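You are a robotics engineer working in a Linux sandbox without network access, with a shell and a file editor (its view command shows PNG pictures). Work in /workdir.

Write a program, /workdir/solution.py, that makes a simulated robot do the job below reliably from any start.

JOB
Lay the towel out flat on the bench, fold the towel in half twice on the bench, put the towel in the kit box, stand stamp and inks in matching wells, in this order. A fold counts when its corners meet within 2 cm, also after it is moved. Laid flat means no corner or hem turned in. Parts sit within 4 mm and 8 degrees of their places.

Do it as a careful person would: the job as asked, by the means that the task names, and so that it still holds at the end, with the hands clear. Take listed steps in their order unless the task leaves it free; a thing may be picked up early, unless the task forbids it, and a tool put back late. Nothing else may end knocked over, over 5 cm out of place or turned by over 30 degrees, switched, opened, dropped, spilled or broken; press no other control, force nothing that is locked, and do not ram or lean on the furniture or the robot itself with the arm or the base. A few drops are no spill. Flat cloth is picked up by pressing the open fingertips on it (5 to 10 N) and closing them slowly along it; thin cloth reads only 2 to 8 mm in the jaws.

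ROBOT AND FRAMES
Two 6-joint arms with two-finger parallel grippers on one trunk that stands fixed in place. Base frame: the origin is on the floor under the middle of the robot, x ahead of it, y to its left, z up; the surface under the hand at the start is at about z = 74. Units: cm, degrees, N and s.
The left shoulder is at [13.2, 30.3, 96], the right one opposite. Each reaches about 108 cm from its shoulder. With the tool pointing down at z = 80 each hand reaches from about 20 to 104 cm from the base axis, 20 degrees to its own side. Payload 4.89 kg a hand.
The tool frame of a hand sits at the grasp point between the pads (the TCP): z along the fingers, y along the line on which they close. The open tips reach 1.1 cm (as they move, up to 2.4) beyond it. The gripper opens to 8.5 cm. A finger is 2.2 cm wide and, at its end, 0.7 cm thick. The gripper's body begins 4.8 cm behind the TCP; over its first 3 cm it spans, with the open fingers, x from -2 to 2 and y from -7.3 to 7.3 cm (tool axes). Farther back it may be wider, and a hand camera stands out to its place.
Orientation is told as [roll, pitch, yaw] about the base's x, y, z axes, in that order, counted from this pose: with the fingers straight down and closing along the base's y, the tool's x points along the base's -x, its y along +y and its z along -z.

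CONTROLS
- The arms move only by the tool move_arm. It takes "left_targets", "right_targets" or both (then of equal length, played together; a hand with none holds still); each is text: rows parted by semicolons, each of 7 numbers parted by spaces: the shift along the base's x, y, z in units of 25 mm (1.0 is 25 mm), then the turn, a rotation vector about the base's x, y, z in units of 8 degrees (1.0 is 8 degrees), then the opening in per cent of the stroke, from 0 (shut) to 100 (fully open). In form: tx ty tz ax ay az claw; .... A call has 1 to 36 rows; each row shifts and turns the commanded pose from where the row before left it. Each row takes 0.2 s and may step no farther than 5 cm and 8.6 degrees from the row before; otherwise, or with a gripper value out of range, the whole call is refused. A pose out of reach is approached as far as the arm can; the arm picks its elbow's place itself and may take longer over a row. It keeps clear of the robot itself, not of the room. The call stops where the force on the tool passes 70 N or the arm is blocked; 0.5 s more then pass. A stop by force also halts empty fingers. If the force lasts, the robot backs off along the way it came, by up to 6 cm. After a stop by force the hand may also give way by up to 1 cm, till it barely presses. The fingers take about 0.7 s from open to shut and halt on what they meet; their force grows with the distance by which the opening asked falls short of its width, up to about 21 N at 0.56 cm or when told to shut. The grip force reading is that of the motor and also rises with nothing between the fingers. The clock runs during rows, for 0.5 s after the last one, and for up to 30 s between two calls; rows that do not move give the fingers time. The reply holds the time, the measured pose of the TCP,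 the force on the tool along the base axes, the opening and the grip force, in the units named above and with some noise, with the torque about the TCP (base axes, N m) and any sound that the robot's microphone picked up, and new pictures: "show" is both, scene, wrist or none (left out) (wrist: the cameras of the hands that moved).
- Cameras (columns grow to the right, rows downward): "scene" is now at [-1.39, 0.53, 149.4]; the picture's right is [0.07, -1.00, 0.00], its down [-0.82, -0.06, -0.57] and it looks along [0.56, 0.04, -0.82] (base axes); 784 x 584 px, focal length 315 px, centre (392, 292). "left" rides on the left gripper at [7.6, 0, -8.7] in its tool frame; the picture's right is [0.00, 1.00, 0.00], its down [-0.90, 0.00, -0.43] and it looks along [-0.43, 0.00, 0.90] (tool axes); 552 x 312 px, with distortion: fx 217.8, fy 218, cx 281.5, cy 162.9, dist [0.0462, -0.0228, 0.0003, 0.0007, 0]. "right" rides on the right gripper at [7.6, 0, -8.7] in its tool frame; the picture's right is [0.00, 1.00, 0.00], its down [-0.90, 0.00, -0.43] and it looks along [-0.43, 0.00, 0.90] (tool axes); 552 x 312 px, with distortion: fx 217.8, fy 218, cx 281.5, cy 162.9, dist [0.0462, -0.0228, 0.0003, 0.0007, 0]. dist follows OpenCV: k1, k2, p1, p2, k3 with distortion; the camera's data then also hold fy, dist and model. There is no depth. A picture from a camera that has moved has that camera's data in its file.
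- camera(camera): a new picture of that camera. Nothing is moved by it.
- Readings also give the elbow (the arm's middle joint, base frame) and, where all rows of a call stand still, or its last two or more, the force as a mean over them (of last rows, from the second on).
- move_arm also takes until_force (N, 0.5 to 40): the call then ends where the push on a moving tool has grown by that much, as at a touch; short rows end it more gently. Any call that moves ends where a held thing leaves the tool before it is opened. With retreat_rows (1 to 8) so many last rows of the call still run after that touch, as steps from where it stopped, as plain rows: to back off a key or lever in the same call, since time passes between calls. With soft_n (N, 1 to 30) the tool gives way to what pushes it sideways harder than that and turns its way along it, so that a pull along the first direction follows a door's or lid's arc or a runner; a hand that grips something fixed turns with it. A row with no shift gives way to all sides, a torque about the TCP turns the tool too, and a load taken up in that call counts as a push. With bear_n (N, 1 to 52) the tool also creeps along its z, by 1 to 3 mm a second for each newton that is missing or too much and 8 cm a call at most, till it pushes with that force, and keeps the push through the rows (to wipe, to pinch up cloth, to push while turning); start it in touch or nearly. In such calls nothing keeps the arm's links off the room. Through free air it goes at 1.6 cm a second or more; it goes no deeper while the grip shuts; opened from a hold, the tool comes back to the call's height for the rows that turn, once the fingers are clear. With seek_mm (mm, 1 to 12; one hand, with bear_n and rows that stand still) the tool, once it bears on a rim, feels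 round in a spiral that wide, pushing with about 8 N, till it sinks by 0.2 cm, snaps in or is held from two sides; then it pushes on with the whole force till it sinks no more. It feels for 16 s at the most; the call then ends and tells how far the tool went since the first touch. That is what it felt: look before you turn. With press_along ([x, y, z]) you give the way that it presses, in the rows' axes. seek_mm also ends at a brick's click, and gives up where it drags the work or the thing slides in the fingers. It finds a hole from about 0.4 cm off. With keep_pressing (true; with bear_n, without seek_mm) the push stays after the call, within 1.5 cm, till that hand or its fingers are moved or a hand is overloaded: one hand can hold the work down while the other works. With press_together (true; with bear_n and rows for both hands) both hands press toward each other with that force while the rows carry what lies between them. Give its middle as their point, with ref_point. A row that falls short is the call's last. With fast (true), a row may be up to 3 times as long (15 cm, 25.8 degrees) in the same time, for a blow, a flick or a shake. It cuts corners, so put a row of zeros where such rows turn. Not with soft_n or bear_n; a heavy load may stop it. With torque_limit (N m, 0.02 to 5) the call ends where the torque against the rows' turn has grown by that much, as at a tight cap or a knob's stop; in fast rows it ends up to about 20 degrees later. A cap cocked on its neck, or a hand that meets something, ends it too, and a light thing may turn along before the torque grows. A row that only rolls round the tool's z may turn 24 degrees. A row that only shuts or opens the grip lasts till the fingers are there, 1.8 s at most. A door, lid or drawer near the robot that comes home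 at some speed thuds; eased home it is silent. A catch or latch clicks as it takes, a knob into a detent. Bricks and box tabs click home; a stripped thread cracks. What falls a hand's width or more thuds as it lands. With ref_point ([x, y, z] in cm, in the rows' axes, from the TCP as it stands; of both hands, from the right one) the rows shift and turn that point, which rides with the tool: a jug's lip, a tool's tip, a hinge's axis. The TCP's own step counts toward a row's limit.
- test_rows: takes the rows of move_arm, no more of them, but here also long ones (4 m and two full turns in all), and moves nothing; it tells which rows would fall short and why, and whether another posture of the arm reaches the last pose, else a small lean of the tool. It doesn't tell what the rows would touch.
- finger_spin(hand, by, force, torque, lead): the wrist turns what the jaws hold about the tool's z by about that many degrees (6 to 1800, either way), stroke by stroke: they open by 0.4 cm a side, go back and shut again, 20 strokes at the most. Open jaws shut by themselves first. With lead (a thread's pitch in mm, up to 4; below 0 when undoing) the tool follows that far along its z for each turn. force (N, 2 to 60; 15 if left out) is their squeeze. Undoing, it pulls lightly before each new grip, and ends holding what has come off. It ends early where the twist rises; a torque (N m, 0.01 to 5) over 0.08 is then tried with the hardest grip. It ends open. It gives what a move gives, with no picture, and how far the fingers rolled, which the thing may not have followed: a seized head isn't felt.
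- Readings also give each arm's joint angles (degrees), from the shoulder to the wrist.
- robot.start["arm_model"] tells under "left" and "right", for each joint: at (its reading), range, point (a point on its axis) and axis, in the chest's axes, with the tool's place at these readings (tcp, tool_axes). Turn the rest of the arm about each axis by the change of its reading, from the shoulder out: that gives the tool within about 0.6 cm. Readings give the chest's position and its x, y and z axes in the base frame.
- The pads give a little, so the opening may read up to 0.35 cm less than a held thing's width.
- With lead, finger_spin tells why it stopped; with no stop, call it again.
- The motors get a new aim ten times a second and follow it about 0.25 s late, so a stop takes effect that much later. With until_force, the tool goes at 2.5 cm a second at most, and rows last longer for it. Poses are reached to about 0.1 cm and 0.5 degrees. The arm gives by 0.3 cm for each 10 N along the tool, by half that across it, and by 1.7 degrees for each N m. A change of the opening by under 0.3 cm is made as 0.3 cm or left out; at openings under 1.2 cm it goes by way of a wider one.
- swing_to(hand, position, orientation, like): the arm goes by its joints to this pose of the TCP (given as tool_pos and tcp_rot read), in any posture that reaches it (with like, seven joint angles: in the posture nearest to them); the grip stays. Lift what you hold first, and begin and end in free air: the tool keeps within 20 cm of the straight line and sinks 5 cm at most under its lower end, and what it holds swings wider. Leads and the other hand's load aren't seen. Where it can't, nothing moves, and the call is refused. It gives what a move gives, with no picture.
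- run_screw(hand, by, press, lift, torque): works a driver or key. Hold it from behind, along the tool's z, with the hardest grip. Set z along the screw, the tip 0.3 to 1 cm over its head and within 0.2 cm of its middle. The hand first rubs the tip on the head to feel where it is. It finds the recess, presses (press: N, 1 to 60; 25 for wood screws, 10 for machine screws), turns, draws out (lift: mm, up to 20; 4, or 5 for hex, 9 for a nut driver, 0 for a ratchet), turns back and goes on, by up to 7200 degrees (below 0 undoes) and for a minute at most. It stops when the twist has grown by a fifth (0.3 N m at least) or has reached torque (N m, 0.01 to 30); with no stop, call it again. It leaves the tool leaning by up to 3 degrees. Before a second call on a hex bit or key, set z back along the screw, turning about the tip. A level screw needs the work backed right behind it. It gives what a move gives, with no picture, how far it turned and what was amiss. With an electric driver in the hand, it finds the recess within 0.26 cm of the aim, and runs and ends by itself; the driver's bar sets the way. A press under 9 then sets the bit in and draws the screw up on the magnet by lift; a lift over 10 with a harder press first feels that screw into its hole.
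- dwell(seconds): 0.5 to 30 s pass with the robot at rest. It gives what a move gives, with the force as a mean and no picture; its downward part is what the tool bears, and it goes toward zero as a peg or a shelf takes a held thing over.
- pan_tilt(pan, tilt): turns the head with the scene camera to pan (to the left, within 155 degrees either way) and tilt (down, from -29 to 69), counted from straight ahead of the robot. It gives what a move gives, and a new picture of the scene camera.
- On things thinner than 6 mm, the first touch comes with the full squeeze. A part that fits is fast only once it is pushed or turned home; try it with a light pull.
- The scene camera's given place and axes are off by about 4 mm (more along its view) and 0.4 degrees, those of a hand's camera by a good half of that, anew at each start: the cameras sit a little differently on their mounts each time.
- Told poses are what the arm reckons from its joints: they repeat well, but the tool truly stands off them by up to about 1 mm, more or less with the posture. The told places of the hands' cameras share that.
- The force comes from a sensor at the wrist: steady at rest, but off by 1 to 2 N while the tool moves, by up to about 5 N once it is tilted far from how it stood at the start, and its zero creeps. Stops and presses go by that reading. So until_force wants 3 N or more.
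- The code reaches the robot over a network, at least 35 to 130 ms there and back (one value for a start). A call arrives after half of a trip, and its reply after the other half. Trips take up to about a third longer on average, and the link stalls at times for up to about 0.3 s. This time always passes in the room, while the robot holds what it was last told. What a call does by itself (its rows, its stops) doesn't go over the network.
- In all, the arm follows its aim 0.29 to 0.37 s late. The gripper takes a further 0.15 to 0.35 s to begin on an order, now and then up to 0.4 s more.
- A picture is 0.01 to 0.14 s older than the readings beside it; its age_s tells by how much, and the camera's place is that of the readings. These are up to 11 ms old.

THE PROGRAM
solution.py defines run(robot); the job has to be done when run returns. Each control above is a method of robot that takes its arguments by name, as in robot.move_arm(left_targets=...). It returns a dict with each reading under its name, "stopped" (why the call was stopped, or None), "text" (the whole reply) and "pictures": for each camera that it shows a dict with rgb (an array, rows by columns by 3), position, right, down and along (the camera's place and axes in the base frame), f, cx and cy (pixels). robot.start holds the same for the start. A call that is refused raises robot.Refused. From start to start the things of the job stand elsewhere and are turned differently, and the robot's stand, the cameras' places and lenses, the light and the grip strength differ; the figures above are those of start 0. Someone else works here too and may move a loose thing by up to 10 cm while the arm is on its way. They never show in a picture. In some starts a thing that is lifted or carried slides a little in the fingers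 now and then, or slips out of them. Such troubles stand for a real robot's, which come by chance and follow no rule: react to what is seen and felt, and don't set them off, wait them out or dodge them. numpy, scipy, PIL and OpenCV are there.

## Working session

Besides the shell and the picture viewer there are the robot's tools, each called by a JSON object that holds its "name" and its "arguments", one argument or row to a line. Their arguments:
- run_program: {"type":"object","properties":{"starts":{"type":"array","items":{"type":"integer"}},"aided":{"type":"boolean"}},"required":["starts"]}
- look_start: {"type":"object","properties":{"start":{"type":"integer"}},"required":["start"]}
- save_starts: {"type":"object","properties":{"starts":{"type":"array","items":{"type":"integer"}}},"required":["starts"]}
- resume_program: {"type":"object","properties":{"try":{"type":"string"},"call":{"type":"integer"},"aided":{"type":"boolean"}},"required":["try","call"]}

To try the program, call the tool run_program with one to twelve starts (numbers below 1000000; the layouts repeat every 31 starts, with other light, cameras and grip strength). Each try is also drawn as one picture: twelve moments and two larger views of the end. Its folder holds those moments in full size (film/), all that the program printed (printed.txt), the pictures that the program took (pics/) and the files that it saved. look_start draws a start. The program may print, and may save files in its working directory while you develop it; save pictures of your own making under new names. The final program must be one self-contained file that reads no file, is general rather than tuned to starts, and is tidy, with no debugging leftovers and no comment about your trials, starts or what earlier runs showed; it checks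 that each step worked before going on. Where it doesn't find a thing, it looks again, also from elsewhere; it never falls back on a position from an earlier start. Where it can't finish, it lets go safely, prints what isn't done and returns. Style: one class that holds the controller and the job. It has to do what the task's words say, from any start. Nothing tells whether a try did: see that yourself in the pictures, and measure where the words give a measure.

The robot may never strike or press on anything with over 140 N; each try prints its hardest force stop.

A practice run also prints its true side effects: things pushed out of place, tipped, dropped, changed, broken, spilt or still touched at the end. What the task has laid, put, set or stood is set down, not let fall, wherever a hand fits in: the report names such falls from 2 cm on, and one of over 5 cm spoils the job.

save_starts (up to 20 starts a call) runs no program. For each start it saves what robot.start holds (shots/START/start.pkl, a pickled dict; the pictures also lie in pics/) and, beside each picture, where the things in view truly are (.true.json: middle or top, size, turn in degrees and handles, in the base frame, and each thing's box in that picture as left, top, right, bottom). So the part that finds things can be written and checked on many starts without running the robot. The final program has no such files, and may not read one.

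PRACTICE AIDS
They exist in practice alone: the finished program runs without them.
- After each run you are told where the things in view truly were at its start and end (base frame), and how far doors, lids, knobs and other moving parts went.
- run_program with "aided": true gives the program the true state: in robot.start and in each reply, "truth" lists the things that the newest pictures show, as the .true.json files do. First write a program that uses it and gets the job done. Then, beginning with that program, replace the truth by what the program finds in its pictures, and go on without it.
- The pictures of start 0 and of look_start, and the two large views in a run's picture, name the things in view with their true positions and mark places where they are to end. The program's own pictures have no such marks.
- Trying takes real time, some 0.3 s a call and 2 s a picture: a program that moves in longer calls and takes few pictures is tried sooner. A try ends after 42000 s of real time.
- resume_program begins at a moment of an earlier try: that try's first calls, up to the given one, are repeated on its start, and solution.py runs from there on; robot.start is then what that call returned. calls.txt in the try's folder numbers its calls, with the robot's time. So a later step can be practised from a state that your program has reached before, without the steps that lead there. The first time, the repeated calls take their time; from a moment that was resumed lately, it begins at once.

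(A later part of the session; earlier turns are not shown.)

```bash
cd /workdir; cat dev/q.sh; cat dev/q.py | cut -c1-260; for d in runs/1[0-2]*; do case $d in *_start25|*_start11|*_start5|*_start13) echo "== $d $(ls $d | tr '\n' ' ' | cut -c1-60)"; grep -h "hang\|see\|laid" $d/printed.txt | cut -c1-150 | head -3;; esac; done | head -90
```

```text
#!/bin/bash
cd /workdir; echo "OPS='''$1'''; $2" > dev/v.py; dev/build.sh dev/harness.py dev/gaps.py dev/saved.py dev/q.py dev/v.py; date +%T
SETUP={'105_start25:23':([70.2,10.3],256.8,[2,1,0,3])}
_log=log
def log(*a):
    _log(*a)
    if str(a[0])[:4] in('>> K','>> V'): print(' '.join(map(str,a))[5:])
@resumed
def run(j):
    j.limit=5000; j.picture('scene'); m,hd,j.order=SETUP[j.key]; c=j.crease_at(np.array(m),hd,48.4,17.6,2); c.drop-=MORE
    j.plan=p=j.plan_lift(c); j.phase='f2'; j.leg=1; P={h:g.pose for h,g in p.holds[0].items()}; way=j.toward(hd); hem=j.leftward(way); a,b=sorted(HANDS,key=lambda h:P[h][:2]@hem)
    def K(): K_(j,'pin')
    def close(f=10,rows=9): j.stroke(dict.fromkeys(HANDS,0*way),0.,f,(4,rows,3)); K()
    def to(za,zb): j.go({a:[j.shifted(P[a],z=74+za)],b:[j.shifted(P[b],z=74+zb)]},step=1.2)
    def stand(off,op):
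        for h,o in zip((a,b),off): P[h]=j.shifted(P[h],o*way)
        j.go({h:[j.shifted(j.pose(h),z=75),j.shifted(P[h],z=75)] for h in HANDS},opening=op); j.settle(P); K()
    def gather(to,z,f=10):
        j.stroke(dict.fromkeys(HANDS,0*way),to,f,(4,8,3)); K(); pic(); print([round(j.pose(h)[2],2) for h in HANDS])
        any(j.move({h:[j.shifted(P[h],z=74+z)] for h in HANDS},step=.5) for _ in range(3)); j.set_jaws(HANDS,0.); K(); pic()
    def mv(h,z,**k): any(j.move({h:[j.shifted(P[h],z=74+z)]},step=1.,**k) for _ in range(3))
    def st(h,off,op): P[h]=j.shifted(P[h],off*way); mv(h,1.5,opening=op); j.settle({h:P[h]})
    def cl(h,to=0.,f=10): j.stroke({h:0*way},to,f,(4,9,3)); K()
    def ga(h,to,f=10): cl(h,to,f); pic()
    def hs(h,z): mv(h,z); j.set_jaws([h],0.); K(); pic()
    def gb(to,f=10): j.stroke(dict.fromkeys(HANDS,0*way),to,f,(4,8,3)); K(); pic()
    def up(z): any(j.move({h:[j.shifted(P[h],z=74+z)] for h in HANDS},step=.5) for _ in range(3))
    def again(op,z=.8): up(z); j.set_jaws(HANDS,op); pic(); j.settle(P)
    def pic(): j.picture(b)
    def regrip(h,z,op,look=False):
        j.set_jaws([h],op); look and pic(); j.go({h:[j.shifted(P[h],z=74+z)]},step=1.2); look and pic(); j.set_jaws([h],0.); K()
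    def hang(z=23.5):
        j.go({h:[j.shifted(P[h],.09*hem*(1 if h==b else -1),74+z-MORE)] for h in HANDS},step=2,ease=6); j.call('dwell',seconds=1.); K_(j,'hang')
    def fly(): j.leg=0; j.fly(p); K_(j,'see')
    exec(OPS,dict(globals(),**locals()))
MORE=0
== runs/100_start11 calls.txt ctx001.pkl film film.png log.txt pics printed.txt 
== runs/101_start11 calls.txt ctx001.pkl film film.png log.txt pics printed.txt 
K f2.hang 24 len -0.9  0.1 -0.1 -0.4 out  0.1 -0.7  0.7  1.0 at 21.0 15.5 | 2.0/2.1 | top 24.8 w 0.46 0.46
K f2.see 27 len -1.6  0.0 -0.0 -0.3 out  0.4 -0.6  0.6  0.9 at 20.7 16.1 z  0.2  0.0  0.0  0.4 | 1.9/1.9 | top 4.7 w 0.46 0.46
== runs/102_start25 calls.txt ctx001.pkl film film.png log.txt pics printed.txt 
K f2.hang 25 len -3.0 -0.5  0.5 -1.8 out  6.9 -0.7  0.7  6.8 at 22.5 10.0 | 8.7/8.7 | top 25.0 w 0.45 1.05
K f2.see 26 len -4.4 -0.2  0.2 -2.9 out  6.7 -0.2  0.2  7.0 at 23.7  9.9 z  0.0  0.2  0.0  0.0 | 10.0/10.0 | top 4.8 w 0.38 1.01
K f2.see 28 len -4.4 -0.2  0.2 -2.9 out  6.7 -0.2  0.2  7.0 at 23.7  9.9 z  0.0  0.3  0.0  0.0 | 10.0/10.0 | top 3.3 w 1.78 1.78
== runs/103_start25 calls.txt ctx001.pkl film film.png log.txt pics printed.txt 
K f2.hang 42 len -0.5  0.5 -0.5  0.2 out  1.3 -0.2  0.2  0.4 at 19.9 16.7 | 3.2/3.3 | top 25.5 w 0.49 0.49
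K f2.see 43 len -0.8  0.4 -0.4 -0.1 out  1.0 -0.2  0.2  0.2 at 19.3 17.3 z  0.0  0.2  0.3  0.4 | 1.7/1.7 | top 5.2 w 0.49 0.49
K f2.see 45 len -0.8  0.4 -0.4 -0.1 out  1.0 -0.2  0.2  0.2 at 19.3 17.3 z  0.0  0.2  0.3  0.3 | 1.7/1.7 | top 2.9 w 1.75 1.78
== runs/105_start25 calls.txt ctx001.pkl ctx035.pkl ctx053.pkl ctx072.pkl film f
K f2.hang 25 len -0.3  0.0  0.0  0.0 out  1.5  1.0 -1.0 -0.7 at  5.3 17.0 | 40.5/40.5 | top 7.0 w 0.32 0.45
K f2.see 37 len -1.7  0.1 -0.1 -0.7 out  1.8  0.2 -0.2  0.5 at 20.6 18.7 z  0.0  0.2  0.3  0.4 | 2.6/2.6 | top 3.2 w 8.5 1.78
K f2.see 56 len -1.7  0.1 -0.1 -0.7 out  1.8  0.2 -0.2  0.5 at 20.6 18.7 z  0.0  0.2  0.3  0.4 | 2.6/2.6 | top 1.5 w 8.5 8.22
== runs/106_start25 calls.txt ctx001.pkl ctx012.pkl film film.png log.txt pics p
== runs/107_start25 calls.txt film film.png log.txt pics printed.txt solution.py
f2.hang 10 len -1.4  0.2 -0.2  0.0 out  2.1  0.2 -0.2  0.3 at 22.1 16.8 | 3.5/3.8 | top 25.0 w 0.32 0.53
f2.hang 13 len -1.4  0.2 -0.2 -0.1 out  2.3  0.2 -0.2  0.2 at 22.2 16.7 | 3.7/3.9 | top 25.1 w 0.32 0.49
f2.see 14 len -1.5  0.1 -0.1 -0.1 out  2.0  0.2 -0.2  0.1 at 21.8 17.1 z  0.0  0.2  0.3  0.4 | 2.6/2.6 | top 2.7 w 0.32 0.49
== runs/108_start25 calls.txt film film.png log.txt pics printed.txt solution.py
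f2.hang 10 len -1.6  0.0  0.0 -1.4 out  4.4  0.4 -0.4  4.4 at 23.4 12.6 | 8.2/8.4 | top 25.1 w 0.24 0.28
== runs/109_start25 calls.txt film film.png log.txt pics printed.txt solution.py
f2.hang 6 len -1.3  0.2 -0.2 -0.0 out  2.1  0.1 -0.1  0.3 at 22.0 17.0 | 3.6/3.8 | top 25.0 w 0.32 0.45
== runs/110_start25 calls.txt film film.png log.txt pics printed.txt solution.py
f2.hang 22 len -2.0  0.1 -0.1 -0.9 out  4.1 -0.2  0.2  2.1 at 21.3 13.0 | 4.4/4.8 | top 25.3 w 0.35 0.63
== runs/111_start25 calls.txt film film.png log.txt pics printed.txt solution.py
== runs/112_start25 calls.txt film film.png log.txt pics printed.txt solution.py
== runs/113_start25 calls.txt film film.png log.txt pics printed.txt solution.py
f2.hang 13 len -3.1  0.1 -0.1 -1.8 out  8.7  0.1 -0.1  5.3 at 23.8  9.3 | 10.3/10.8 | top 25.5 w 0.49 1.05
== runs/114_start25 calls.txt film film.png log.txt pics printed.txt solution.py
f2.hang 15 len -1.4  0.2 -0.2 -0.2 out  2.3  1.3 -1.3 -1.1 at 22.1 15.9 | 4.3/4.4 | top 25.6 w 0.35 0.38
== runs/115_start25 calls.txt film film.png log.txt pics printed.txt solution.py
f2.hang 10 len -0.8  1.2 -1.2 -1.0 out  2.2 -0.7  0.7  1.5 at 21.5 15.7 | 4.7/5.2 | top 25.5 w 0.35 0.45
== runs/116_start25 calls.txt film film.png log.txt pics printed.txt solution.py
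f2.hang 13 len -1.7  0.0  0.0 -3.1 out  8.1  0.4 -0.4  6.3 at 23.9 11.2 | 9.4/9.5 | top 25.6 w 0.32 1.05
== runs/117_start25 calls.txt film film.png log.txt pics printed.txt solution.py
== runs/118_start25 calls.txt film film.png log.txt pics printed.txt solution.py
f2.hang 15 len -1.0  1.5 -1.5 -1.2 out  3.5 -0.1  0.1  0.3 at 22.4 15.6 | 4.7/4.8 | top 25.9 w 0.32 0.32
== runs/119_start25 calls.txt film film.png log.txt pics printed.txt solution.py
f2.hang 18 len -1.2  0.2 -0.2 -1.8 out  2.0 -0.1  0.1  0.8 at 20.3 18.5 | 4.4/4.4 | top 27.6 w 0.21 0.38
== runs/120_start25 calls.txt film film.png log.txt pics printed.txt solution.py
f2.hang 13 len -1.6  0.1 -0.1 -1.8 out  6.7  0.0 -0.0  3.6 at 23.8 12.2 | 7.5/7.7 | top 25.2 w 0.21 0.28
== runs/121_start25 calls.txt film film.png log.txt pics printed.txt solution.py
f2.hang 17 len -1.6  0.1 -0.1 -1.1 out  6.1 -0.6  0.6  4.3 at 23.1 10.5 | 7.2/7.3 | top 25.0 w 0.49 0.24
== runs/122_start25 calls.txt film film.png log.txt pics printed.txt solution.py
f2.hang 20 len -0.2  0.7 -0.7 -0.4 out  1.3 -0.6  0.6  1.1 at 18.2 16.0 | 2.4/2.5 | top 26.3 w 0.35 0.53
== runs/123_start25 calls.txt film film.png log.txt pics printed.txt solution.py
f2.hang 26 len -0.2  0.8 -0.8 -0.9 out  2.2  0.5 -0.5 -0.3 at 16.4 18.1 | 3.7/3.8 | top 26.9 w 0.35 0.45
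== runs/124_start25 calls.txt ctx027.pkl film film.png log.txt pics printed.txt 
f2.hang 24 len -0.4  0.7 -0.7 -0.4 out  0.8 -0.5  0.5  0.6 at 18.2 16.1 | 2.8/2.8 | top 25.0 w 0.56 0.66
f2.see 31 len -0.4  0.2 -0.2 -0.1 out  1.0 -0.8  0.8  0.6 at 12.6 26.8 z  0.0  0.4  0.3  0.3 | 1.9/1.9 | top 7.3 w 8.47 8.5
== runs/125_start25 calls.txt ctx027.pkl ctx045.pkl film film.png log.txt pics p
f2.hang 24 len -0.2  0.2 -0.2 -0.6 out  0.9  0.1 -0.1  0.7 at 18.2 17.0 | 3.7/3.7 | top 25.8 w 0.35 0.38
f2.see 29 len -0.5  0.1 -0.1 -0.4 out  0.7  0.1 -0.1  0.4 at 17.5 17.6 z  0.0  0.3  0.4  0.5 | 0.9/0.9 | top 1.3 w 8.5 5.0
bx.hang 40 len  0.8  0.2 -0.2 -1.9 out -0.3 -0.1  0.1  0.9 at 21.7 18.4 | 3.6/4.4 | top 28.9 w 0.28 0.35
== runs/126_start25 calls.txt ctx020.pkl film film.png log.txt pics printed.txt 
K bx.hang 15 len  2.3  2.3 -2.3 -2.5 out -2.1 -3.5  3.5  3.7 at 17.2 17.1 | 28.5/28.9 | top 21.9 w 0.24 0.21
K bx.see 22 len -7.0 -6.0  6.0  6.8 out -2.4 -3.7  3.7  3.3 at  8.4 16.8 z  0.5  0.5  0.5  0.5 | 22.1/22.1 | top 5.7 w 1.78 8.47
EXC RuntimeError: the towel hangs over the wall of the box
== runs/127_start25 calls.txt film film.png log.txt pics printed.txt solution.py
K bx.hang 14 len -0.0 -0.1  0.1 -0.9 out  2.3  1.2 -1.2  0.1 at 18.3 19.0 | 3.6/3.6 | top 27.1 w 0.35 1.05
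== runs/128_start25 calls.txt ctx032.pkl film film.png log.txt pics printed.txt 
K bx.hang 27 len -0.0  0.2 -0.2 -5.2 out  0.4 -0.3  0.3  3.0 at 21.7 12.8 | 5.9/7.9 | top 29.0 w 0.28 0.45
K bx.see 34 len  0.6 -0.3  0.3 -4.4 out  0.1  0.1 -0.1  2.7 at 20.9 12.5 z  1.3  2.0  2.1  0.5 | 5.6/5.7 | top 4.2 w 5.0 8.5
EXC RuntimeError: the towel hangs over the wall of the box
== runs/129_start25 calls.txt ctx032.pkl film film.png log.txt pics printed.txt 
K bx.hang 27 len  0.4  0.4 -0.4 -2.2 out  0.3 -0.0  0.0  2.2 at 20.2 17.5 | 3.3/4.2 | top 27.9 w 0.32 0.53
K bx.see 34 len -0.1  0.1 -0.1 -1.9 out  0.2 -0.0  0.0  1.7 at 19.7 16.7 z  0.5  0.7  0.9  0.7 | 2.7/2.7 | top 2.6 w 5.04 8.47
```

```bash
cd /workdir; cat dev/lc.py; ls runs/133_start120/pics | sed -n 1,80p | tr '\n' ' '; grep -n "" runs/133_start120/log.txt | sed -n '/K f2.start/,/K f2.hang/p' | cut -c1-170
```

```text
# hand pictures of the newest run [a:b], cropped round the fingertips
import sys,glob,os,cv2,numpy as np
r=sorted(os.listdir('runs'))[-1]; fs=[f for f in sorted(glob.glob(f'runs/{r}/pics/*.png')) if 'scene' not in f]; fs=eval('fs[%s]'%sys.argv[1])
im=[cv2.putText(np.uint8(255*(cv2.imread(f)[85:275,146:416]/255.)**.7),f.split('/')[-1][:5],(2,12),0,.45,(0,0,255)) for f in fs]; n=min(len(im),4); im+=[0*im[0]]*(-len(im)%n)
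cv2.imwrite('tmp/a.png',np.vstack([np.hstack(im[i:i+n]) for i in range(0,len(im),n)]))
000_left.json 000_left.png 000_right.json 000_right.png 000_scene.json 000_scene.png 001_left.json 001_left.png 002_right.json 002_right.png 003_scene.json 003_scene.png 005_scene.json 005_scene.png 006_left.json 006_left.png 007_right.json 007_right.png 009_right.json 009_right.png 012_left.json 012_left.png 014_left.json 014_left.png 031_left.json 031_left.png 034_left.json 034_left.png 035_right.json 035_right.png 057_left.json 057_left.png 060_left.json 060_left.png 061_right.json 061_right.png 063_left.json 063_left.png 064_right.json 064_right.png 072_left.json 072_left.png 073_right.json 073_right.png 076_left.json 076_left.png 077_right.json 077_right.png 078_scene.json 078_scene.png 079_scene.json 079_scene.png 096_right.json 096_right.png 099_left.json 099_left.png 112_left.json 112_left.png 113_right.json 113_right.png 114_scene.json 114_scene.png 121_left.json 121_left.png 126_right.json 126_right.png 133_right.json 133_right.png 136_right.json 136_right.png 149_left.json 149_left.png 151_left.json 151_left.png 153_right.json 153_right.png 154_scene.json 154_scene.png 162_left.json 162_left.png 116:>> K f2.start 90 len -0.2  0.6 -0.6 -0.1 out -0.1 -0.0  0.0 -0.1 at 23.7 16.9 z  0.2  0.0  0.0  0.1 | 47.9/47.9 | top 0.9 w 8.53 8.53
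117:91 t217 r470 lift_and_lay/pick_up/travel  l[58.1,44.1,86.9,0.1,-6.8,0.4] F[-0.4,0.5,0.8] w4.6 r[45.2,19.9,87.0,0.2,6.9,-0.3] F[0.2,-0.4,0.0] w4.64 
118:92 t219 r472 fold_across/lift_and_lay/pick_up  l[58.1,31.9,81.0,0.0,-14.2,-0.1] F[-0.2,0.9,1.4] w4.6 r[45.3,32.0,81.0,-0.4,14.0,0.3] F[-0.2,0.0,0.5] w4.64 
119:93 t220 r473 pick_up/pinch_ruck/gather  l[58.1,31.9,76.5,0.0,-13.9,-0.1] F[-0.1,0.6,2.0] w4.2 
120:94 t223 r477 pinch_ruck/gather/settle  l[58.1,31.9,74.3,0.0,-13.9,-0.2] F[-0.9,0.9,3.3] w4.24 stopped in row 8 (left hand): the force on the tool changed by as much a
121:95 t232 r521 pinch_ruck/gather/stroke  l[58.1,31.9,74.4,-0.2,-13.9,-0.4] F[0.6,-1.1,9.0] w0.56 
122:96 t232 r523 pick_up/pinch_ruck/gather left 
123:97 t234 r532 pick_up/pinch_ruck/to_height  l[58.0,32.0,77.6,-0.0,-14.1,0.2] F[-0.3,0.4,1.8] w0.36 
124:98 t235 r536 pick_up/pinch_ruck/gather  r[45.2,31.9,76.5,-0.2,14.1,-0.2] F[0.3,-0.4,0.5] w8.24 
125:99 t238 r546 pinch_ruck/gather/settle  r[45.3,32.0,73.4,0.3,14.0,0.1] F[0.1,-0.2,1.7] w8.24 stopped in row 11 (right hand): the force on the tool changed by as much a
126:100 t244 r571 pinch_ruck/gather/stroke  r[45.2,32.2,74.4,0.1,14.3,0.8] F[0.9,2.3,10.9] w3.48 
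127:101 t244 r572 pick_up/pinch_ruck/gather right 
128:102 t245 r579 pick_up/pinch_ruck/to_height  r[45.2,31.8,76.6,0.2,13.8,-0.6] F[0.6,0.6,-0.2] w3.4 stopped in row 5 (right hand): the held thing left the tool; the comm
129:103 t247 r584 pick_up/pinch_ruck/to_height  r[45.2,32.0,77.1,0.2,13.8,-0.2] F[0.2,0.1,0.2] w3.4 
130:104 t248 r590 pick_up/pinch_ruck/gather  r[45.2,31.9,76.5,0.1,14.2,0.3] F[0.7,0.4,0.9] w7.0 
131:105 t250 r600 pinch_ruck/gather/settle  r[45.3,32.0,73.8,-0.4,14.1,0.2] F[0.4,0.1,2.6] w7.0 stopped in row 10 (right hand): the force on the tool changed by as much a
132:106 t255 r619 pinch_ruck/gather/stroke  r[45.2,32.2,74.5,-0.3,14.1,0.4] F[1.4,2.1,10.2] w1.96 
133:107 t255 r620 pick_up/pinch_ruck/gather right 
134:108 t258 r638 pick_up/pinch_ruck/stroke  r[45.1,32.0,74.5,-0.3,14.2,0.1] F[0.6,-0.1,4.9] w0.4 
135:109 t258 r640 lift_and_lay/pick_up/pinch_ruck right 
136:110 t260 r649 pick_up/pinch_ruck/set_jaws  l[58.0,32.0,77.7,-0.0,-14.0,0.2] F[-0.3,0.6,1.5] w3.25 
137:111 t262 r663 pick_up/pinch_ruck/to_height  l[58.1,32.0,74.4,-0.0,-14.0,0.2] F[-0.7,0.8,2.2] w3.25 
138:112 t267 r698 pick_up/pinch_ruck/set_jaws  l[58.1,32.0,74.4,-0.1,-13.9,0.0] F[-0.9,1.1,3.5] w0.52 
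139:>> K f2.pin 112 len -1.0  0.4 -0.4 -0.8 out -0.1 -0.2  0.2  0.8 at 18.3 17.2 z  0.1  0.0  0.0  0.0 | 36.6/36.6 | top 5.2 w 0.52 0.4
140:113 t270 r712 fold_across/lift_and_lay/fly  l[58.0,32.0,79.9,-0.1,-14.2,-0.1] F[-0.4,0.8,1.3] w0.52 r[45.2,31.9,79.9,-0.1,13.8,-0.4] F[0.8,0.4,0.2] w0.4 
141:114 t277 r755 lift_and_lay/fly/carry  l[65.3,-3.7,98.0,0.4,-14.1,-0.2] F[-0.3,1.3,1.2] w0.52 r[52.4,-3.7,98.0,0.3,13.9,-0.1] F[0.0,0.9,0.9] w0.4 
142:>> K f2.hang 114 len -2.4  0.1 -0.1 -1.7 out  1.2  0.3 -0.3  1.4 at 19.6 16.6 | 2.3/3.2 | top 28.7 w 0.52 0.4
```

```bash
cd /workdir; cat > tmp/loops.py <<'E'
import glob,json,cv2,numpy as np,sys
im=[]
for s in sys.argv[1:]:
    fs=[f for f in sorted(glob.glob(f'runs/{s}/pics/*.json')) if 'scene' not in f]
    low=[f for f in fs if json.load(open(f))['position'][2]<89]
    print(s,len(fs),[f.split('/')[-1][:5] for f in low])
E
python3 tmp/loops.py 133_start120 133_start122 133_start94 133_start97; ls runs/133_start120/pics | wc -l; cat runs/133_start120/pics/096_right.json; cat runs/133_start120/printed.txt | head
```

```text
133_start120 46 ['121_l', '126_r', '133_r', '136_r', '162_l', '163_r']
133_start122 65 ['285_l', '291_r', '297_r', '299_r', '320_l', '321_r']
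133_start94 43 ['110_l', '116_r', '123_r', '125_r', '148_l', '149_r']
133_start97 76 ['292_l', '298_r', '304_r', '306_r', '330_l', '331_r']
106
{"position": [58.82, -31.38, 113.65], "right": [-1.0, 0.0008, 0.004], "down": [0.0025, 0.9036, 0.4285], "along": [-0.0033, 0.4285, -0.9036], "f": 217.8, "cx": 281.5, "cy": 162.9, "fy": 218.0, "dist": [0.0462, -0.0228, 0.0003, 0.0007, 0], "model": "radial", "age_s": 0.023}
```

```bash
cd /workdir; cat > tmp/loops.py <<'E'
import glob,json,cv2,numpy as np,sys
rows=[]
for s in sys.argv[2:]:
    fs=[f for f in sorted(glob.glob(f'runs/{s}/pics/*.json')) if 'scene' not in f]
    low=eval("[f for f in fs if json.load(open(f))['position'][2]<89][%s]"%sys.argv[1])
    rows.append(np.hstack([cv2.putText(np.uint8(255*(cv2.imread(f[:-4]+'png')[70:290,126:436]/255.)**.7),s[9:]+' '+f.split('/')[-1][:5],(2,12),0,.45,(0,0,255)) for f in low]))
cv2.imwrite('tmp/a.png',np.vstack(rows))
E
python3 tmp/loops.py 0:4 133_start120 133_start122 133_start94 133_start97
```

```text
(no output)
```

View /workdir/tmp/a.png

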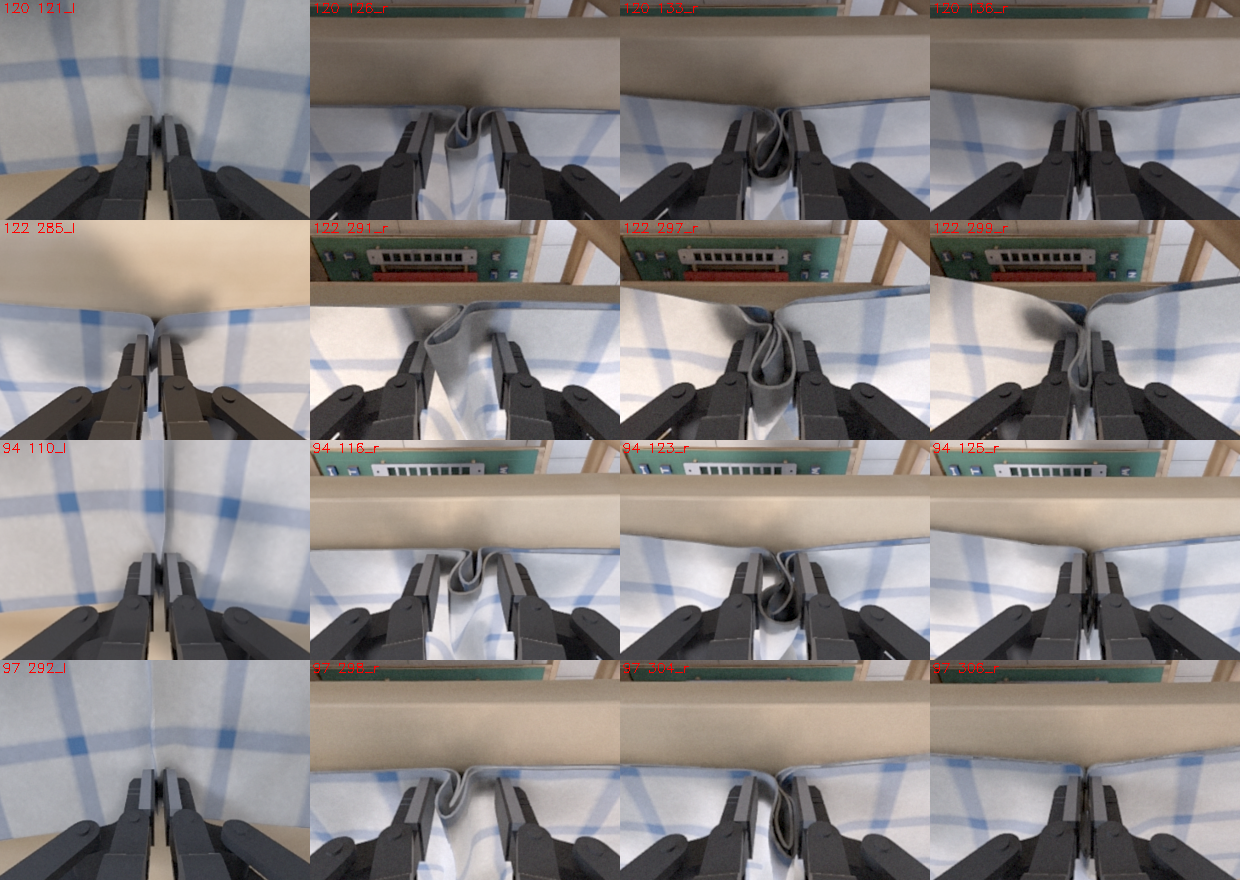

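```bash
cd /workdir; for d in runs/09[0-9]_* runs/10[0-3]_* runs/10[5-9]_* runs/11*_* runs/12[0-5]_*; do echo "$(basename $d | sed 's/start//') $(grep -h "^OPS='''\|^VAR\|^V=" $d/solution.py | tail -1 | cut -c8-210) => $(grep -h 'f2.hang' $d/printed.txt | head -1 | sed 's/.*len//; s/|.*w / w /; s/  */ /g')"; done 2>/dev/null | head -50
```

```text
090_25  => 
091_25  => K f2.hang 21 r 2.1 1.0 -1.0 -2.1 t -0.2 -1.7 1.4 0.5 at 18.7 15.3 w 0.45 0.49
092_25  => K f2.hang 17 r -0.8 -0.3 1.1 0.0 t 0.8 -0.1 -3.4 2.7 at 20.0 18.1 w 0.28 0.77
093_25  => K f2.hang 24 r 0.4 0.4 0.3 -1.0 t 0.8 -0.9 0.7 -0.6 at 19.2 16.7 w 0.38 0.38
094_25  => K f2.hang 19 r 0.3 0.3 0.2 -0.7 t 1.7 -0.9 -0.1 -0.6 at 19.9 17.4 w 0.38 0.35
095_25  => K f2.hang 17 r 0.7 0.2 -1.8 0.9 t 3.7 -1.4 -4.2 1.8 at 22.7 14.7 w 1.05 0.38
096_25  => K f2.hang 34 r 0.3 -0.0 -0.1 -0.2 t 0.5 -0.6 -0.1 0.2 at 21.0 18.5 w 0.49 0.38
097_25  => K f2.hang 30 r -0.8 0.6 0.1 0.1 t 0.4 -0.4 -0.2 0.3 at 20.4 19.0 w 0.38 0.38
098_11  => K f2.hang 28 r -0.4 0.4 -0.1 0.1 t 0.6 -0.3 -0.6 0.3 at 21.0 18.1 w 0.46 0.46
099_11  => K f2.hang 26 r -0.5 0.5 0.1 -0.1 t 0.9 -0.7 -0.6 0.4 at 20.7 18.4 w 0.3 0.42
100_11  => 
101_11  =>  -0.9 0.1 -0.1 -0.4 out 0.1 -0.7 0.7 1.0 at 21.0 15.5 w 0.46 0.46
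102_25  =>  -3.0 -0.5 0.5 -1.8 out 6.9 -0.7 0.7 6.8 at 22.5 10.0 w 0.45 1.05
103_25  =>  -0.5 0.5 -0.5 0.2 out 1.3 -0.2 0.2 0.4 at 19.9 16.7 w 0.49 0.49
105_25  =>  -0.3 0.0 0.0 0.0 out 1.5 1.0 -1.0 -0.7 at 5.3 17.0 w 0.32 0.45
106_25 walk('left',(3.2,1.2),(3.2,16)); hover('left',(2,1.2),(2,8),(2,17)); j.find_towel(36)''' => 
107_25 pic(); close(); pic(); to(3,3); pic(); to(6,6); K(); pic(); hang(); pic(); fly()''';  =>  -1.4 0.2 -0.2 0.0 out 2.1 0.2 -0.2 0.3 at 22.1 16.8 w 0.32 0.53
108_25 stand(.35,3.7); pic(); close(); to(6,6); K(); pic(); hang()''';  =>  -1.6 0.0 0.0 -1.4 out 4.4 0.4 -0.4 4.4 at 23.4 12.6 w 0.24 0.28
109_25 close(25); to(6,6); K(); pic(); hang()''';  =>  -1.3 0.2 -0.2 -0.0 out 2.1 0.1 -0.1 0.3 at 22.0 17.0 w 0.32 0.45
110_25 stand(.35,3.7); close(); to(6,6); pic(); to(3.2,3.2); pic(); regrip(b,.4,2.6,1); pic(); regrip(a,.4,2.4); to(6,6); pic(); hang()'''; MORE=2 =>  -2.0 0.1 -0.1 -0.9 out 4.1 -0.2 0.2 2.1 at 21.3 13.0 w 0.35 0.63
111_25 over(-1)''';  => 
112_25 over(1,drag=19)''';  => 
113_25 stand(0,5.4); gather(1.6,.6); to(6,6); pic(); hang()'''; MORE=-.5 =>  -3.1 0.1 -0.1 -1.8 out 8.7 0.1 -0.1 5.3 at 23.8 9.3 w 0.49 1.05
114_25 stand((.2,.5),5.2); j.picture(a); pic(); gather(1.2,.5); to(6,6); pic(); hang()'''; MORE=-.5 =>  -1.4 0.2 -0.2 -0.2 out 2.3 1.3 -1.3 -1.1 at 22.1 15.9 w 0.35 0.38
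115_25 stand((.2,.5),6.5); close(10,11); pic(); to(6,6); pic(); hang()'''; MORE=.8 =>  -0.8 1.2 -1.2 -1.0 out 2.2 -0.7 0.7 1.5 at 21.5 15.7 w 0.35 0.45
116_25 stand((.2,.5),6.5); gather(4.0,.8); to(6,6); pic(); hang()'''; MORE=-.5 =>  -1.7 0.0 0.0 -3.1 out 8.1 0.4 -0.4 6.3 at 23.9 11.2 w 0.32 1.05
117_25 stand((.2,.5),6.5); gather(4.0,.8); to(6,6); pic(); hang()'''; MORE=-.5 => 
118_25 stand((.2,.5),6.5); gather(4.0,.8); to(6,6); pic(); hang()'''; MORE=-.5 =>  -1.0 1.5 -1.5 -1.2 out 3.5 -0.1 0.1 0.3 at 22.4 15.6 w 0.32 0.32
119_25 to(1,4); st(a,.2,4.6); cl(a); to(3.5,4); K(); st(b,.5,8.); pic(); ga(b,4.0); hs(b,.8); to(6,6); pic(); hang()'''; MORE=-.5 =>  -1.2 0.2 -0.2 -1.8 out 2.0 -0.1 0.1 0.8 at 20.3 18.5 w 0.21 0.38
120_25 stand((.2,.5),4.4); gather(2.0,.35); to(6,6); K(); pic(); hang()'''; MORE=-.5 =>  -1.6 0.1 -0.1 -1.8 out 6.7 0.0 -0.0 3.6 at 23.8 12.2 w 0.21 0.28
121_25 stand((.2,.5),4.4); gb(2.0); again(4.0); gb(0.); to(6,6); K(); pic(); hang()'''; MORE=.3 =>  -1.6 0.1 -0.1 -1.1 out 6.1 -0.6 0.6 4.3 at 23.1 10.5 w 0.49 0.24
122_25 stand((.2,.5),8.2); gb(3.5); again(8.2,3.2); K(); gb(2.0); gb(0.,4); to(4,4); pic(); hang(21)'''; MORE=0 =>  -0.2 0.7 -0.7 -0.4 out 1.3 -0.6 0.6 1.1 at 18.2 16.0 w 0.35 0.53
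123_25 to(1,4); st(a,.2,6.4); cl(a); to(3.5,4); K(); st(b,.5,8.2); ga(b,3.5); mv(b,3.2); j.set_jaws([b],8.2); st(b,0,8.2); ga(b,2.); ga(b,0.,4); regrip(a,.3,2.8); to(4,4); pic(); hang(21)'''; MORE=0 =>  -0.2 0.8 -0.8 -0.9 out 2.2 0.5 -0.5 -0.3 at 16.4 18.1 w 0.35 0.45
124_25 to(3,3); j.leg=0; j.pinch_ruck(P,way); K(); pic(); j.fly(p); j.release_ridge(); c=j.crease_of(j.checked(j.find_towel(36), PAD_LONG, 9), p.berth.heading, 4); j.box_towel(c)'''; MORE=0; around('stroke',Non =>  -0.4 0.7 -0.7 -0.4 out 0.8 -0.5 0.5 0.6 at 18.2 16.1 w 0.56 0.66
125_25 to(3,3); j.leg=1; j.pinch_ruck(P,way); K(); j.picture(a); j.leg=0; j.fly(p); j.release_ridge(); c=j.crease_of(j.checked(j.find_towel(36), PAD_LONG, 9), p.berth.heading, 4); j.box_towel(c)'''; MORE=0; aro =>  -0.2 0.2 -0.2 -0.6 out 0.9 0.1 -0.1 0.7 at 18.2 17.0 w 0.35 0.38
```

```bash
cd /workdir; for r in 093 096 097 098 099 103; do echo "== $r"; d=$(ls -d runs/${r}_*); tail -3 $d/solution.py | cut -c1-200; done; echo; sed -n '/def pinch_ruck/,/def release_ridge/p' runs/104_start62/solution.py; grep -h "f2.start\|f2.hang" runs/104_*/log.txt | cut -c6-140
```

```text
== 093
Dev.pinch_ruck=_ruck
def quick(j,c): p=j.plan_lift(c); j.pick_up(p,j.pinch_ruck); j.fly(p,j.swing_down); j.release_ridge(); K_(j,'see')
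OPS='quick(j,strip())'; RUCK='both(); to(3,2); pic(); to(10,5,1.3); pic(); to(10,5,1.3,4.); pic(); to(10,3.5,1.6); pic(); shut()'
== 096
        j.play({h:[j.shifted(j.pose(h),z=z[h]+2),j.shifted(p[i],z=z[h]+2),j.shifted(p[i],z=z[h]+.3),j.shifted(p[i],z=z[h]-.3),j.shifted(p[i],z=z[h]-.3)] for h,p in spots.items()},[1,1,1,1,2]); print([
    j.lift(HANDS,5); j.picture('left'); j.picture('right'); print(j.truth['towel']['top_z'],j.truth['towel']['own_corners']); return c
OFF=.38; OPS='quick(j,dab(j,j.changed(strip(),sense=-1)))'; RUCK='both(); to(6,6); to(3.2,3.2); to(3.2,1.8,0,2.8); shut()'
== 097
        j.play({h:[j.shifted(j.pose(h),z=z[h]+2),j.shifted(p[i],z=z[h]+2),j.shifted(p[i],z=z[h]+.3),j.shifted(p[i],z=z[h]-.3),j.shifted(p[i],z=z[h]-.3)] for h,p in spots.items()},[1,1,1,1,2])
    j.lift(HANDS,5); return c
OFF=0; OPS='quick(j,dab(j,j.changed(strip(),sense=-(j.key[-3:]=="110"))))'; RUCK='both(); to(6,6); to(3.2,3.2); to(3.2,1.8,0,2.8); shut()'
== 098
        j.play({h:[j.shifted(j.pose(h),z=z[h]+2),j.shifted(p[i],z=z[h]+2),j.shifted(p[i],z=z[h]+.3),j.shifted(p[i],z=z[h]-.3),j.shifted(p[i],z=z[h]-.3)] for h,p in spots.items()},[1,1,1,1,2])
    j.lift(HANDS,5); return c
OFF=0; OPS='quick(j,dab(j,j.changed(strip(),sense=-(j.key[-3:]=="110"))))'; RUCK='both(); to(6,6); to(3.2,3.2); to(3.2,1.8,0,2.8); shut()'
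== 099
        K('hang'); exec(code,dict(globals(),**locals()))
    j.fly(p,land); j.release_ridge(); K_(j,'see')
OPS='landing(j,strip(),"swing(); to((-4,4.5,35),(0,2.5,35)); to((4,2.5,35)); to((7,1.1,28)); to((12,1.1,28)); up(); swing(); to((-5,6,20),(1,1.1,28)); to((8,1.1,28))")'
== 103
    j.berths_on_bench=lambda c:[SimpleNamespace(end=np.array([e+c.drop+3,y]),heading=0.,floor=74.,profile=prof,trouble=0) for y in(j.box.centre[1]+30,j.box.centre[1]+40)]
    p=j.plan_lift(c); j.press_fold(c); j.pick_up(p,j.pinch_ruck); j.fly(p,j.draw_down); K_(j,'see'); j.release_ridge(); K_(j,'see')
OPS='c=strip(); c.drop-=1.7; edge(j,c)'; RUCK='both(8.0); to(4,4); to(2,2); clear(); pic(); to(6,6)'

    def pinch_ruck(self, poses, way):
        """Pinch up both layers of a halved towel; grip anew where they are not shut flat in the jaws."""
        def astray():
            return [hand for hand in HANDS if not FOURFOLD < self.width(hand) < WEDGED]

        self.pinch_ridge(poses, way, WIDE_OPENING)
        for height in (5.0, 2.2):
            if astray():
                self.go({hand: [self.shifted(pose, z=BENCH_Z + height)] for hand, pose in poses.items()}, step=1.2)
        for height in (1.3, 0.8, 2.0, 0.8):
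            for hand in astray():
                self.set_jaws([hand], 2.4)
                self.go({hand: [self.shifted(poses[hand], z=BENCH_Z + height)]})
                self.set_jaws([hand], 0.0)
        if astray():
            raise RuntimeError("a hand has not got hold of both layers")

    def release_ridge(self):
f2.start 142 len -0.6  0.3 -0.3  0.3 out  0.2  0.0 -0.0 -0.3 at 23.5 16.8 z  1.2  0.6  0.4  1.1 | 47.5/47.5 | top 1.3 w 8.51 8.51
f2.hang 158 len -1.9  0.1 -0.1 -0.5 out -0.2  1.2 -1.2 -0.8 at 19.4 18.2 | 6.2/6.3 | top 26.9 w 0.49 0.34
f2.start 131 len  0.5 -0.4  0.4 -0.7 out  0.1  0.1 -0.1 -0.4 at 23.6 16.5 z  0.0  0.0  0.0  1.5 | 48.0/48.0 | top 1.6 w 8.5 8.5
f2.hang 139 len -0.2 -0.1  0.1 -2.0 out  0.6 -0.8  0.8  1.4 at 21.0 16.2 | 3.4/3.9 | top 25.7 w 0.49 0.35
f2.start 146 len  0.4  1.1 -1.1  0.7 out  0.8  0.5 -0.5  0.7 at 23.0 16.0 z  0.2  0.1  0.0  0.2 | 47.9/47.9 | top 0.9 w 8.52 8.47
f2.hang 154 len -1.8  0.4 -0.4 -0.0 out  4.3  2.6 -2.6 -1.1 at 20.3 16.5 | 6.9/7.0 | top 29.2 w 0.41 0.48
f2.start 88 len -0.2 -0.7  0.7  0.1 out -0.1  0.1 -0.1 -0.1 at 23.8 16.9 z  0.1  0.0  0.0  0.2 | 48.1/48.1 | top 0.8 w 8.53 8.53
f2.hang 97 len -0.6 -0.4  0.4 -1.3 out -1.6 -1.8  1.8  1.6 at 20.1 18.5 | 5.4/5.4 | top 25.6 w 0.36 0.47
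f2.start 249 len -0.5  0.3 -0.3 -0.5 out -0.6 -0.2  0.2 -0.1 at 23.8 17.0 z  1.4  0.4  0.3  0.5 | 47.6/47.6 | top 1.5 w 8.53 8.53
f2.hang 258 len -1.2  0.6 -0.6 -1.0 out  1.3  0.9 -0.9 -0.9 at 20.3 17.8 | 4.7/4.7 | top 25.8 w 0.5 0.4
f2.start 112 len  0.5 -0.4  0.4 -0.3 out  0.6  0.2 -0.2  0.2 at 23.7 16.6 z  0.2  0.0  0.5  0.3 | 48.2/48.2 | top 1.2 w 8.53 8.53
f2.start 325 len  0.6 -0.8  0.8  1.0 out  1.0 -0.6  0.6  0.8 at 22.9 16.0 z  0.0  0.0  0.0  0.1 | 47.4/47.4 | top 0.9 w 8.53 8.53
f2.hang 333 len -0.9 -0.4  0.4  0.1 out  3.0  0.1 -0.1  0.0 at 20.6 14.9 | 3.4/3.6 | top 29.3 w 0.41 0.43
f2.start 222 len -0.8 -0.2  0.2  0.1 out -0.4 -0.3  0.3  0.2 at 23.5 16.7 z  1.9  0.9  0.1  1.1 | 47.0/47.0 | top 2.0 w 8.52 8.52
f2.hang 231 len -2.8 -0.9  0.9 -1.8 out -0.3 -1.4  1.4  2.2 at 21.5 16.7 | 5.9/6.0 | top 25.0 w 0.36 0.48
f2.start 123 len -0.4  0.1 -0.1 -0.3 out  0.0  0.1 -0.1 -0.5 at 23.8 16.9 z  0.9  0.7  0.0  0.9 | 47.6/47.6 | top 1.0 w 8.5 8.5
f2.hang 132 len -1.4  0.0  0.0 -0.8 out  1.2  0.1 -0.1  0.1 at 21.1 16.6 | 2.5/2.7 | top 25.7 w 0.43 0.39
f2.start 238 len -0.2 -0.0  0.0  0.2 out  0.4  0.3 -0.3 -0.3 at 23.7 16.7 z  0.2  0.0  0.0  0.0 | 47.6/47.6 | top 1.2 w 8.52 8.52
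f2.hang 254 len -0.7  0.4 -0.4 -0.6 out  1.1 -0.7  0.7  0.7 at 20.1 15.7 | 2.2/2.4 | top 25.8 w 0.44 0.48
f2.start 239 len -0.3 -0.4  0.4 -0.2 out -0.0  0.1 -0.1 -0.3 at 23.6 16.8 z  0.1  0.0  0.0  0.8 | 47.4/47.4 | top 1.1 w 8.52 8.52
f2.hang 248 len -2.6 -2.1  2.1 -1.5 out  2.0  1.4 -1.4  2.5 at 22.1 13.9 | 4.1/5.8 | top 24.8 w 0.36 0.41
```

```bash
cd /workdir; sed -n '/def depth_in_bay/,$p' src/30_survey.py; cat tmp/fk.sh; cat dev/off.py | cut -c1-200; for d in runs/133_* runs/104_* runs/080_*; do s=${d##*start}; echo "$((s%31)) $(grep -h '@site' $d/log.txt | cut -c9-40)"; done | sort -n | uniq -w2 | tr '\n' ';'
```

```text
    def depth_in_bay(self, points):
        axes = np.column_stack([self.box.along, self.box.across])
        return (BAY_HALVES - np.abs((points[..., :2] - self.box.bay) @ axes)).min(axis=-1)

    def mark_obstacles(self):
        """Add to the map how far each cell is from the box, the tray and other things."""
        points = self.bench.grid.points[..., :2]
        taken = self.bench.clutter | (self.depth_in_box(points) > 0)
        pots = np.array(list(self.parts.values()))
        axes = np.linalg.svd(pots - pots.mean(axis=0))[2].T
        taken |= ((points @ axes > (pots @ axes).min(axis=0) - [2.8, 3.5])
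                  & (points @ axes < (pots @ axes).max(axis=0) + [2.8, 3.5])).all(axis=2)
        self.bench.clear = self.bench.grid.cell * (ndimage.distance_transform_edt(~taken)
                                                   - ndimage.distance_transform_edt(taken))

    def clearance(self, points):
        return self.read(self.bench.grid, self.bench.clear, points)

    def on_bench(self, points):
        return self.read(self.bench.grid, self.bench.inside, points)

    def elbow_room(self, points):
        """How far a point on the bench is from other things, or from slipping off its edge."""
        return np.minimum(self.clearance(points), self.on_bench(points) + 1.2)

    def footing(self, points):
        """The least room round these points, if they are all on the bench or all in the bay."""
        return max(self.elbow_room(points).min(), self.depth_in_bay(points).min())

    def choose_site(self):
        """The free part of the bench where both hands get at the spread towel best."""
        centres = self.bench.grid.points[::2, ::2, :2].reshape(-1, 2)
        centres = centres[np.minimum(self.clearance(centres), self.on_bench(centres)) > 16]
        if not len(centres):
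            raise RuntimeError("there is no room to spread the towel")
        best = None
        for angle in range(-45, 46, 5):
            ahead, left = self.toward(angle), self.toward(angle + 90)
            outline = centres[:, None] + PATCH * [TOWEL_LONG, TOWEL_SHORT] @ [left, ahead]
            margins = [self.clearance(outline).min(axis=1) - 1.5,
                       self.on_bench(outline).min(axis=1) - 3.5,
                       self.bench.depth - (outline @ self.bench.back).max(axis=1) - 7.0]
            for hand in HANDS:
                side = centres + SIDE[hand] * (TOWEL_LONG / 2 - 1) * left
                near, far = (side + way * (TOWEL_SHORT / 2 - 1) * ahead for way in (-1, 1))
                x, y = (near - self.arms[hand].base[:2]).T
                margins += [self.clearance(near) - 4.0, 31 + 29 * SIDE[hand] * np.arctan2(y, x)]
                margins += [0.6 * (103.0 - np.linalg.norm(corner - self.arms[hand].base[:2], axis=1))
                            for corner in (near, far)]
            score = -np.exp(-0.6 * np.array(margins)).sum(axis=0) - 1e-4 * abs(angle)
            if best is None or score.max() > best.score:
                best = SimpleNamespace(score=score.max(), centre=centres[score.argmax()],
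                                       ahead=ahead, left=left, angle=float(angle))
        return best

    def on_site(self, ahead, left):
        return self.site.centre + ahead * self.site.ahead + left * self.site.left

cd /workdir; dev/build.sh dev/harness.py dev/gaps.py dev/x.py && (OMP_NUM_THREADS=1 timeout 560 python3 tmp/fake.py $1 > tmp/f1.txt 2>&1 & OMP_NUM_THREADS=1 timeout 560 python3 tmp/fake.py $2 > tmp/f2.txt 2>&1; wait; cat tmp/f1.txt tmp/f2.txt | cut -c1-220)
import sys,pickle,numpy as np
sys.path.insert(0,'/workdir/dev')
from core import *
np.set_printoptions(precision=1,suppress=True,linewidth=200)
LAY={0:(67,15.5),1:(82,-29.5),2:(67,10.5),3:(82,-19.5),4:(87,-14.5),5:(97,-34.5),6:(87,-24.5),7:(77,-24.5),8:(67,-24.5),9:(92,-29.5),11:(62,-9.5),12:(62,10.5),15:(97,-24.5),16:(72,20.5),17:(102,-19.5)
def job(s):
    st=pickle.load(open('/workdir/shots/%d/start.pkl'%s,'rb'))
    j=KitJob(SimpleNamespace(start=st)); b=np.array(LAY[s])+[.3,0]
    g=j.grid(ROOM,.5,74); P=g.points[...,:2]
    j.bench=SimpleNamespace(grid=g,back=np.array([1.,0]),depth=b[0]+41.5,inside=np.min([41.5,79]-abs(P-b),axis=2),clutter=np.linalg.norm(P-b-[-5.3,-58],axis=2)<14)
    c=b+[-23.5,5]; j.box=SimpleNamespace(along=np.array([1.,0]),across=np.array([0,1.]),centre=c,bay=c+[0,3.3])
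    j.parts={n:b+[-21+d,-18] for n,d in zip(INKS+('stamp',),(-12,-6,6,12,0))}
    j.mark_obstacles()
    import glob
    cs=[c for c in sorted(glob.glob('/workdir/runs/0[3-9]*_start%d/ctx00*.pkl'%s))]
    cs=[c for c in cs if hasattr(pickle.load(open(c,'rb'))['bench'],'depth')] if len(cs)<4 else cs
    if cs:
        d=pickle.load(open(cs[-1],'rb')); j.bench,j.box,j.parts=d['bench'],d['box'],d['parts']
    j.box_home=j.box.centre; j.bench.edges=[0,0,(np.array([-1.,0]),41.8-b[0])]; j.real=bool(cs); j.site=j.choose_site(); return j
import glob,json
from t5 import recs
_R={}
def replay(run,n,j=None):
    """the job as it was at camera call n of a run, and that picture"""
    R=_R.setdefault(run,None) or recs('/workdir/runs/'+run); _R[run]=R
    cams=[r for r in R if r[1] in('camera','pan_tilt')]; fs=sorted(glob.glob(f'/workdir/runs/{run}/pics/*.png'),key=lambda f:int(f.split('/')[-1].split('_')[0]))[-len(cams):]
    r,f=min(zip(cams,fs),key=lambda x:abs(x[0][0]-n+.1))
    if j is None:
        j=KitJob(SimpleNamespace(start=r[2])); cs=sorted(glob.glob(f'/workdir/runs/{run}/ctx*.pkl'))
        vars(j).update(pickle.load(open(([c for c in cs if int(c.split('ctx')[1][:-4])<=n] or cs[:1])[-1],'rb')))
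    j.state.update(r[2]); j.truth=r[3]; raw=json.load(open(f[:-3]+'json')); raw['rgb']=cv2.imread(f)[...,::-1]; j.file=f
    return j,j.prepared(f.split('_')[-1][:-4],raw)
def sheet(T,c):
    T=list(T); T+=[T[0]*0]*(-len(T)%c); cv2.imwrite('/workdir/tmp/a.png',np.vstack([np.hstack(T[i:i+c]) for i in range(0,len(T),c)]))
0  [83.  1.] 0.0;1  [66. 20.] 0.0;2  [84. -1.] 0.0;4  [69. 34.] 0.0;5  [78. 15.] 0.0;6  [70. 25.] 0.0;7  [66. 25.] 0.0;8  [72. 21.] -15.0;9  [74. 20.] 0.0;11  [77.  5.] 0.0;12  [76. 25.] 0.0;13  [77. 26.] 0.0;15  [79. 25.] 0.0;16  [88.  3.] 0.0;17  [84. 28.] -5.0;18  [87.  4.] 0.0;22  [90. -1.] 0.0;25  [65. 10.] 0.0;26  [77. 26.] -15.0;27  [66. 29.] 0.0;29  [66. -5.] 0.0;
```

```bash
cd /workdir; cat > tmp/e1.py <<'E'
import sys; sys.path.insert(0,'dev')
from ed import *
sub('55_smooth.py','''    def well_placed(self, shape):''','''    def square_up(self, shape):
        """Stretch the shorter diagonal of a towel that is pulled askew.  Gives its new outline."""
        for _ in range(3):
            corners = self.box_round(shape).corners
            short, long = sorted((corners[[0, 2]], corners[[1, 3]]), key=lambda ends: self.gap(*ends))
            skew, way = self.gap(*long) - self.gap(*short), self.unit(short[0] - short[1])
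            if skew < 0.6 or not any(
                    self.shove({hand: end + SIDE[hand] * np.outer([-inset, 0.4 + 0.35 * skew - inset], way)
                                for hand, end in zip(HANDS, short)}, rows=5) for inset in (4.5, 8, 12)):
                break
            shape = self.scan(shape)
        return shape

    def well_placed(self, shape):''')
sub('55_smooth.py','def shove(self, tracks):','def shove(self, tracks, rows=13):')
sub('55_smooth.py','[4, 13, 1]','[4, rows, 1]')
sub('50_towel_hold.py','''                    if flat:
                        return shape''','''                    if flat:
                        return self.square_up(shape)''')
E
python3 tmp/e1.py && cat > dev/z.py <<'E'
@guarded
def run(j):
    j.var=int(abs(j.robot.start['pictures']['scene']['position'][0])*100+.5)%len(VARS); log('>> VAR',j.var); exec(VARS[j.var][1],globals())
    j.survey(); log('>> @site',j.site.centre,j.site.angle)
    try:
        j.phase=''; shape=j.lay_flat(); log('>> FLAT',j.n,'%d'%j.state['time']); folds(j,shape)
    except RuntimeError as e: log('>> ERR',j.n,str(e)[:100])
    except Late: log('>> ERR late')
class Late(Exception): pass
def _limited(self,*a):
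    if not self.phase and self.state['time']>FLAT_BY: raise Late()
FLAT_BY=230
around('find_towel',_limited)
around('stroke',None,lambda j,r,w,*a:j.phase in('f2',) and [j.picture(h) for h in w])
def _skew(j,s,*a):
    b=j.box_round(s); k=C_(j)
    if b: log('>> SKEW',j.n,'seen %+.1f %+.1f'%(j.gap(*b.corners[[0,2]])-58.49,j.gap(*b.corners[[1,3]])-58.49),'true %+.1f %+.1f'%(j.gap(k[0],k[2])-58.49,j.gap(k[1],k[3])-58.49),'top %.1f'%(j.truth['towel']['top_z']-74),'miss',F_(b.missing))
around('scan',None,_skew)
def _ruck(j,poses,way):
    a,b=({h:poses[h]} for h in sorted(HANDS,key=lambda h:poses[h][:2]@j.leftward(way)))
    def ga(p,op,to,f=10,rows=9):
        j.go({h:[j.shifted(q,z=76.5)] for h,q in p.items()},opening=op); j.settle(p); j.stroke(dict.fromkeys(p,0*way),to,f,(4,rows,3))
    def shut(p,f): j.stroke(dict.fromkeys(p,0*way),0.,f,(2,5,3))
    def regrip(p,op=3.2,z=.4): j.set_jaws(p,op); j.to_height(p,z); j.set_jaws(p,0.); j.picture(*p)
    up=j.to_height
    exec(VARS[j.var][0],dict(globals(),**locals()))
Dev.pinch_ruck=_ruck
Dev.limit=520
E
cat > dev/v.py <<'E'
VARS=[('ga(a,4.2,0); up(a,4); ga(b,8.2,3.5); up(b,3.2); ga(b,7,2); shut(b,4); regrip(a)',''),
('ga(a,4.2,0); up(a,4); ga(b,8.2,3.5,22); up(b,3.2); ga(b,7,2,22); shut(b,12); regrip(a)',''),
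('ga(a,4.2,0); up(a,3); ga(b,8.2,2,22,11); shut(b,22); regrip(a)','CREASE_BITES[2]=4.1')]
E
dev/build.sh dev/harness.py dev/gaps.py dev/z.py dev/v.py && python3 - <<'E'
import pickle
for s in range(6):
    st=pickle.load(open('/workdir/shots/%d/start.pkl'%s,'rb')); print(st['pictures']['scene']['position'])
E
```

```text
[ -1.39   0.53 149.4 ]
[ -0.72  -0.4  150.29]
[ -1.51   0.75 149.28]
[ -0.89   1.03 150.12]
[ -0.95   1.35 150.1 ]
[ 1.1000e-01 -4.3000e-01  1.5182e+02]
```

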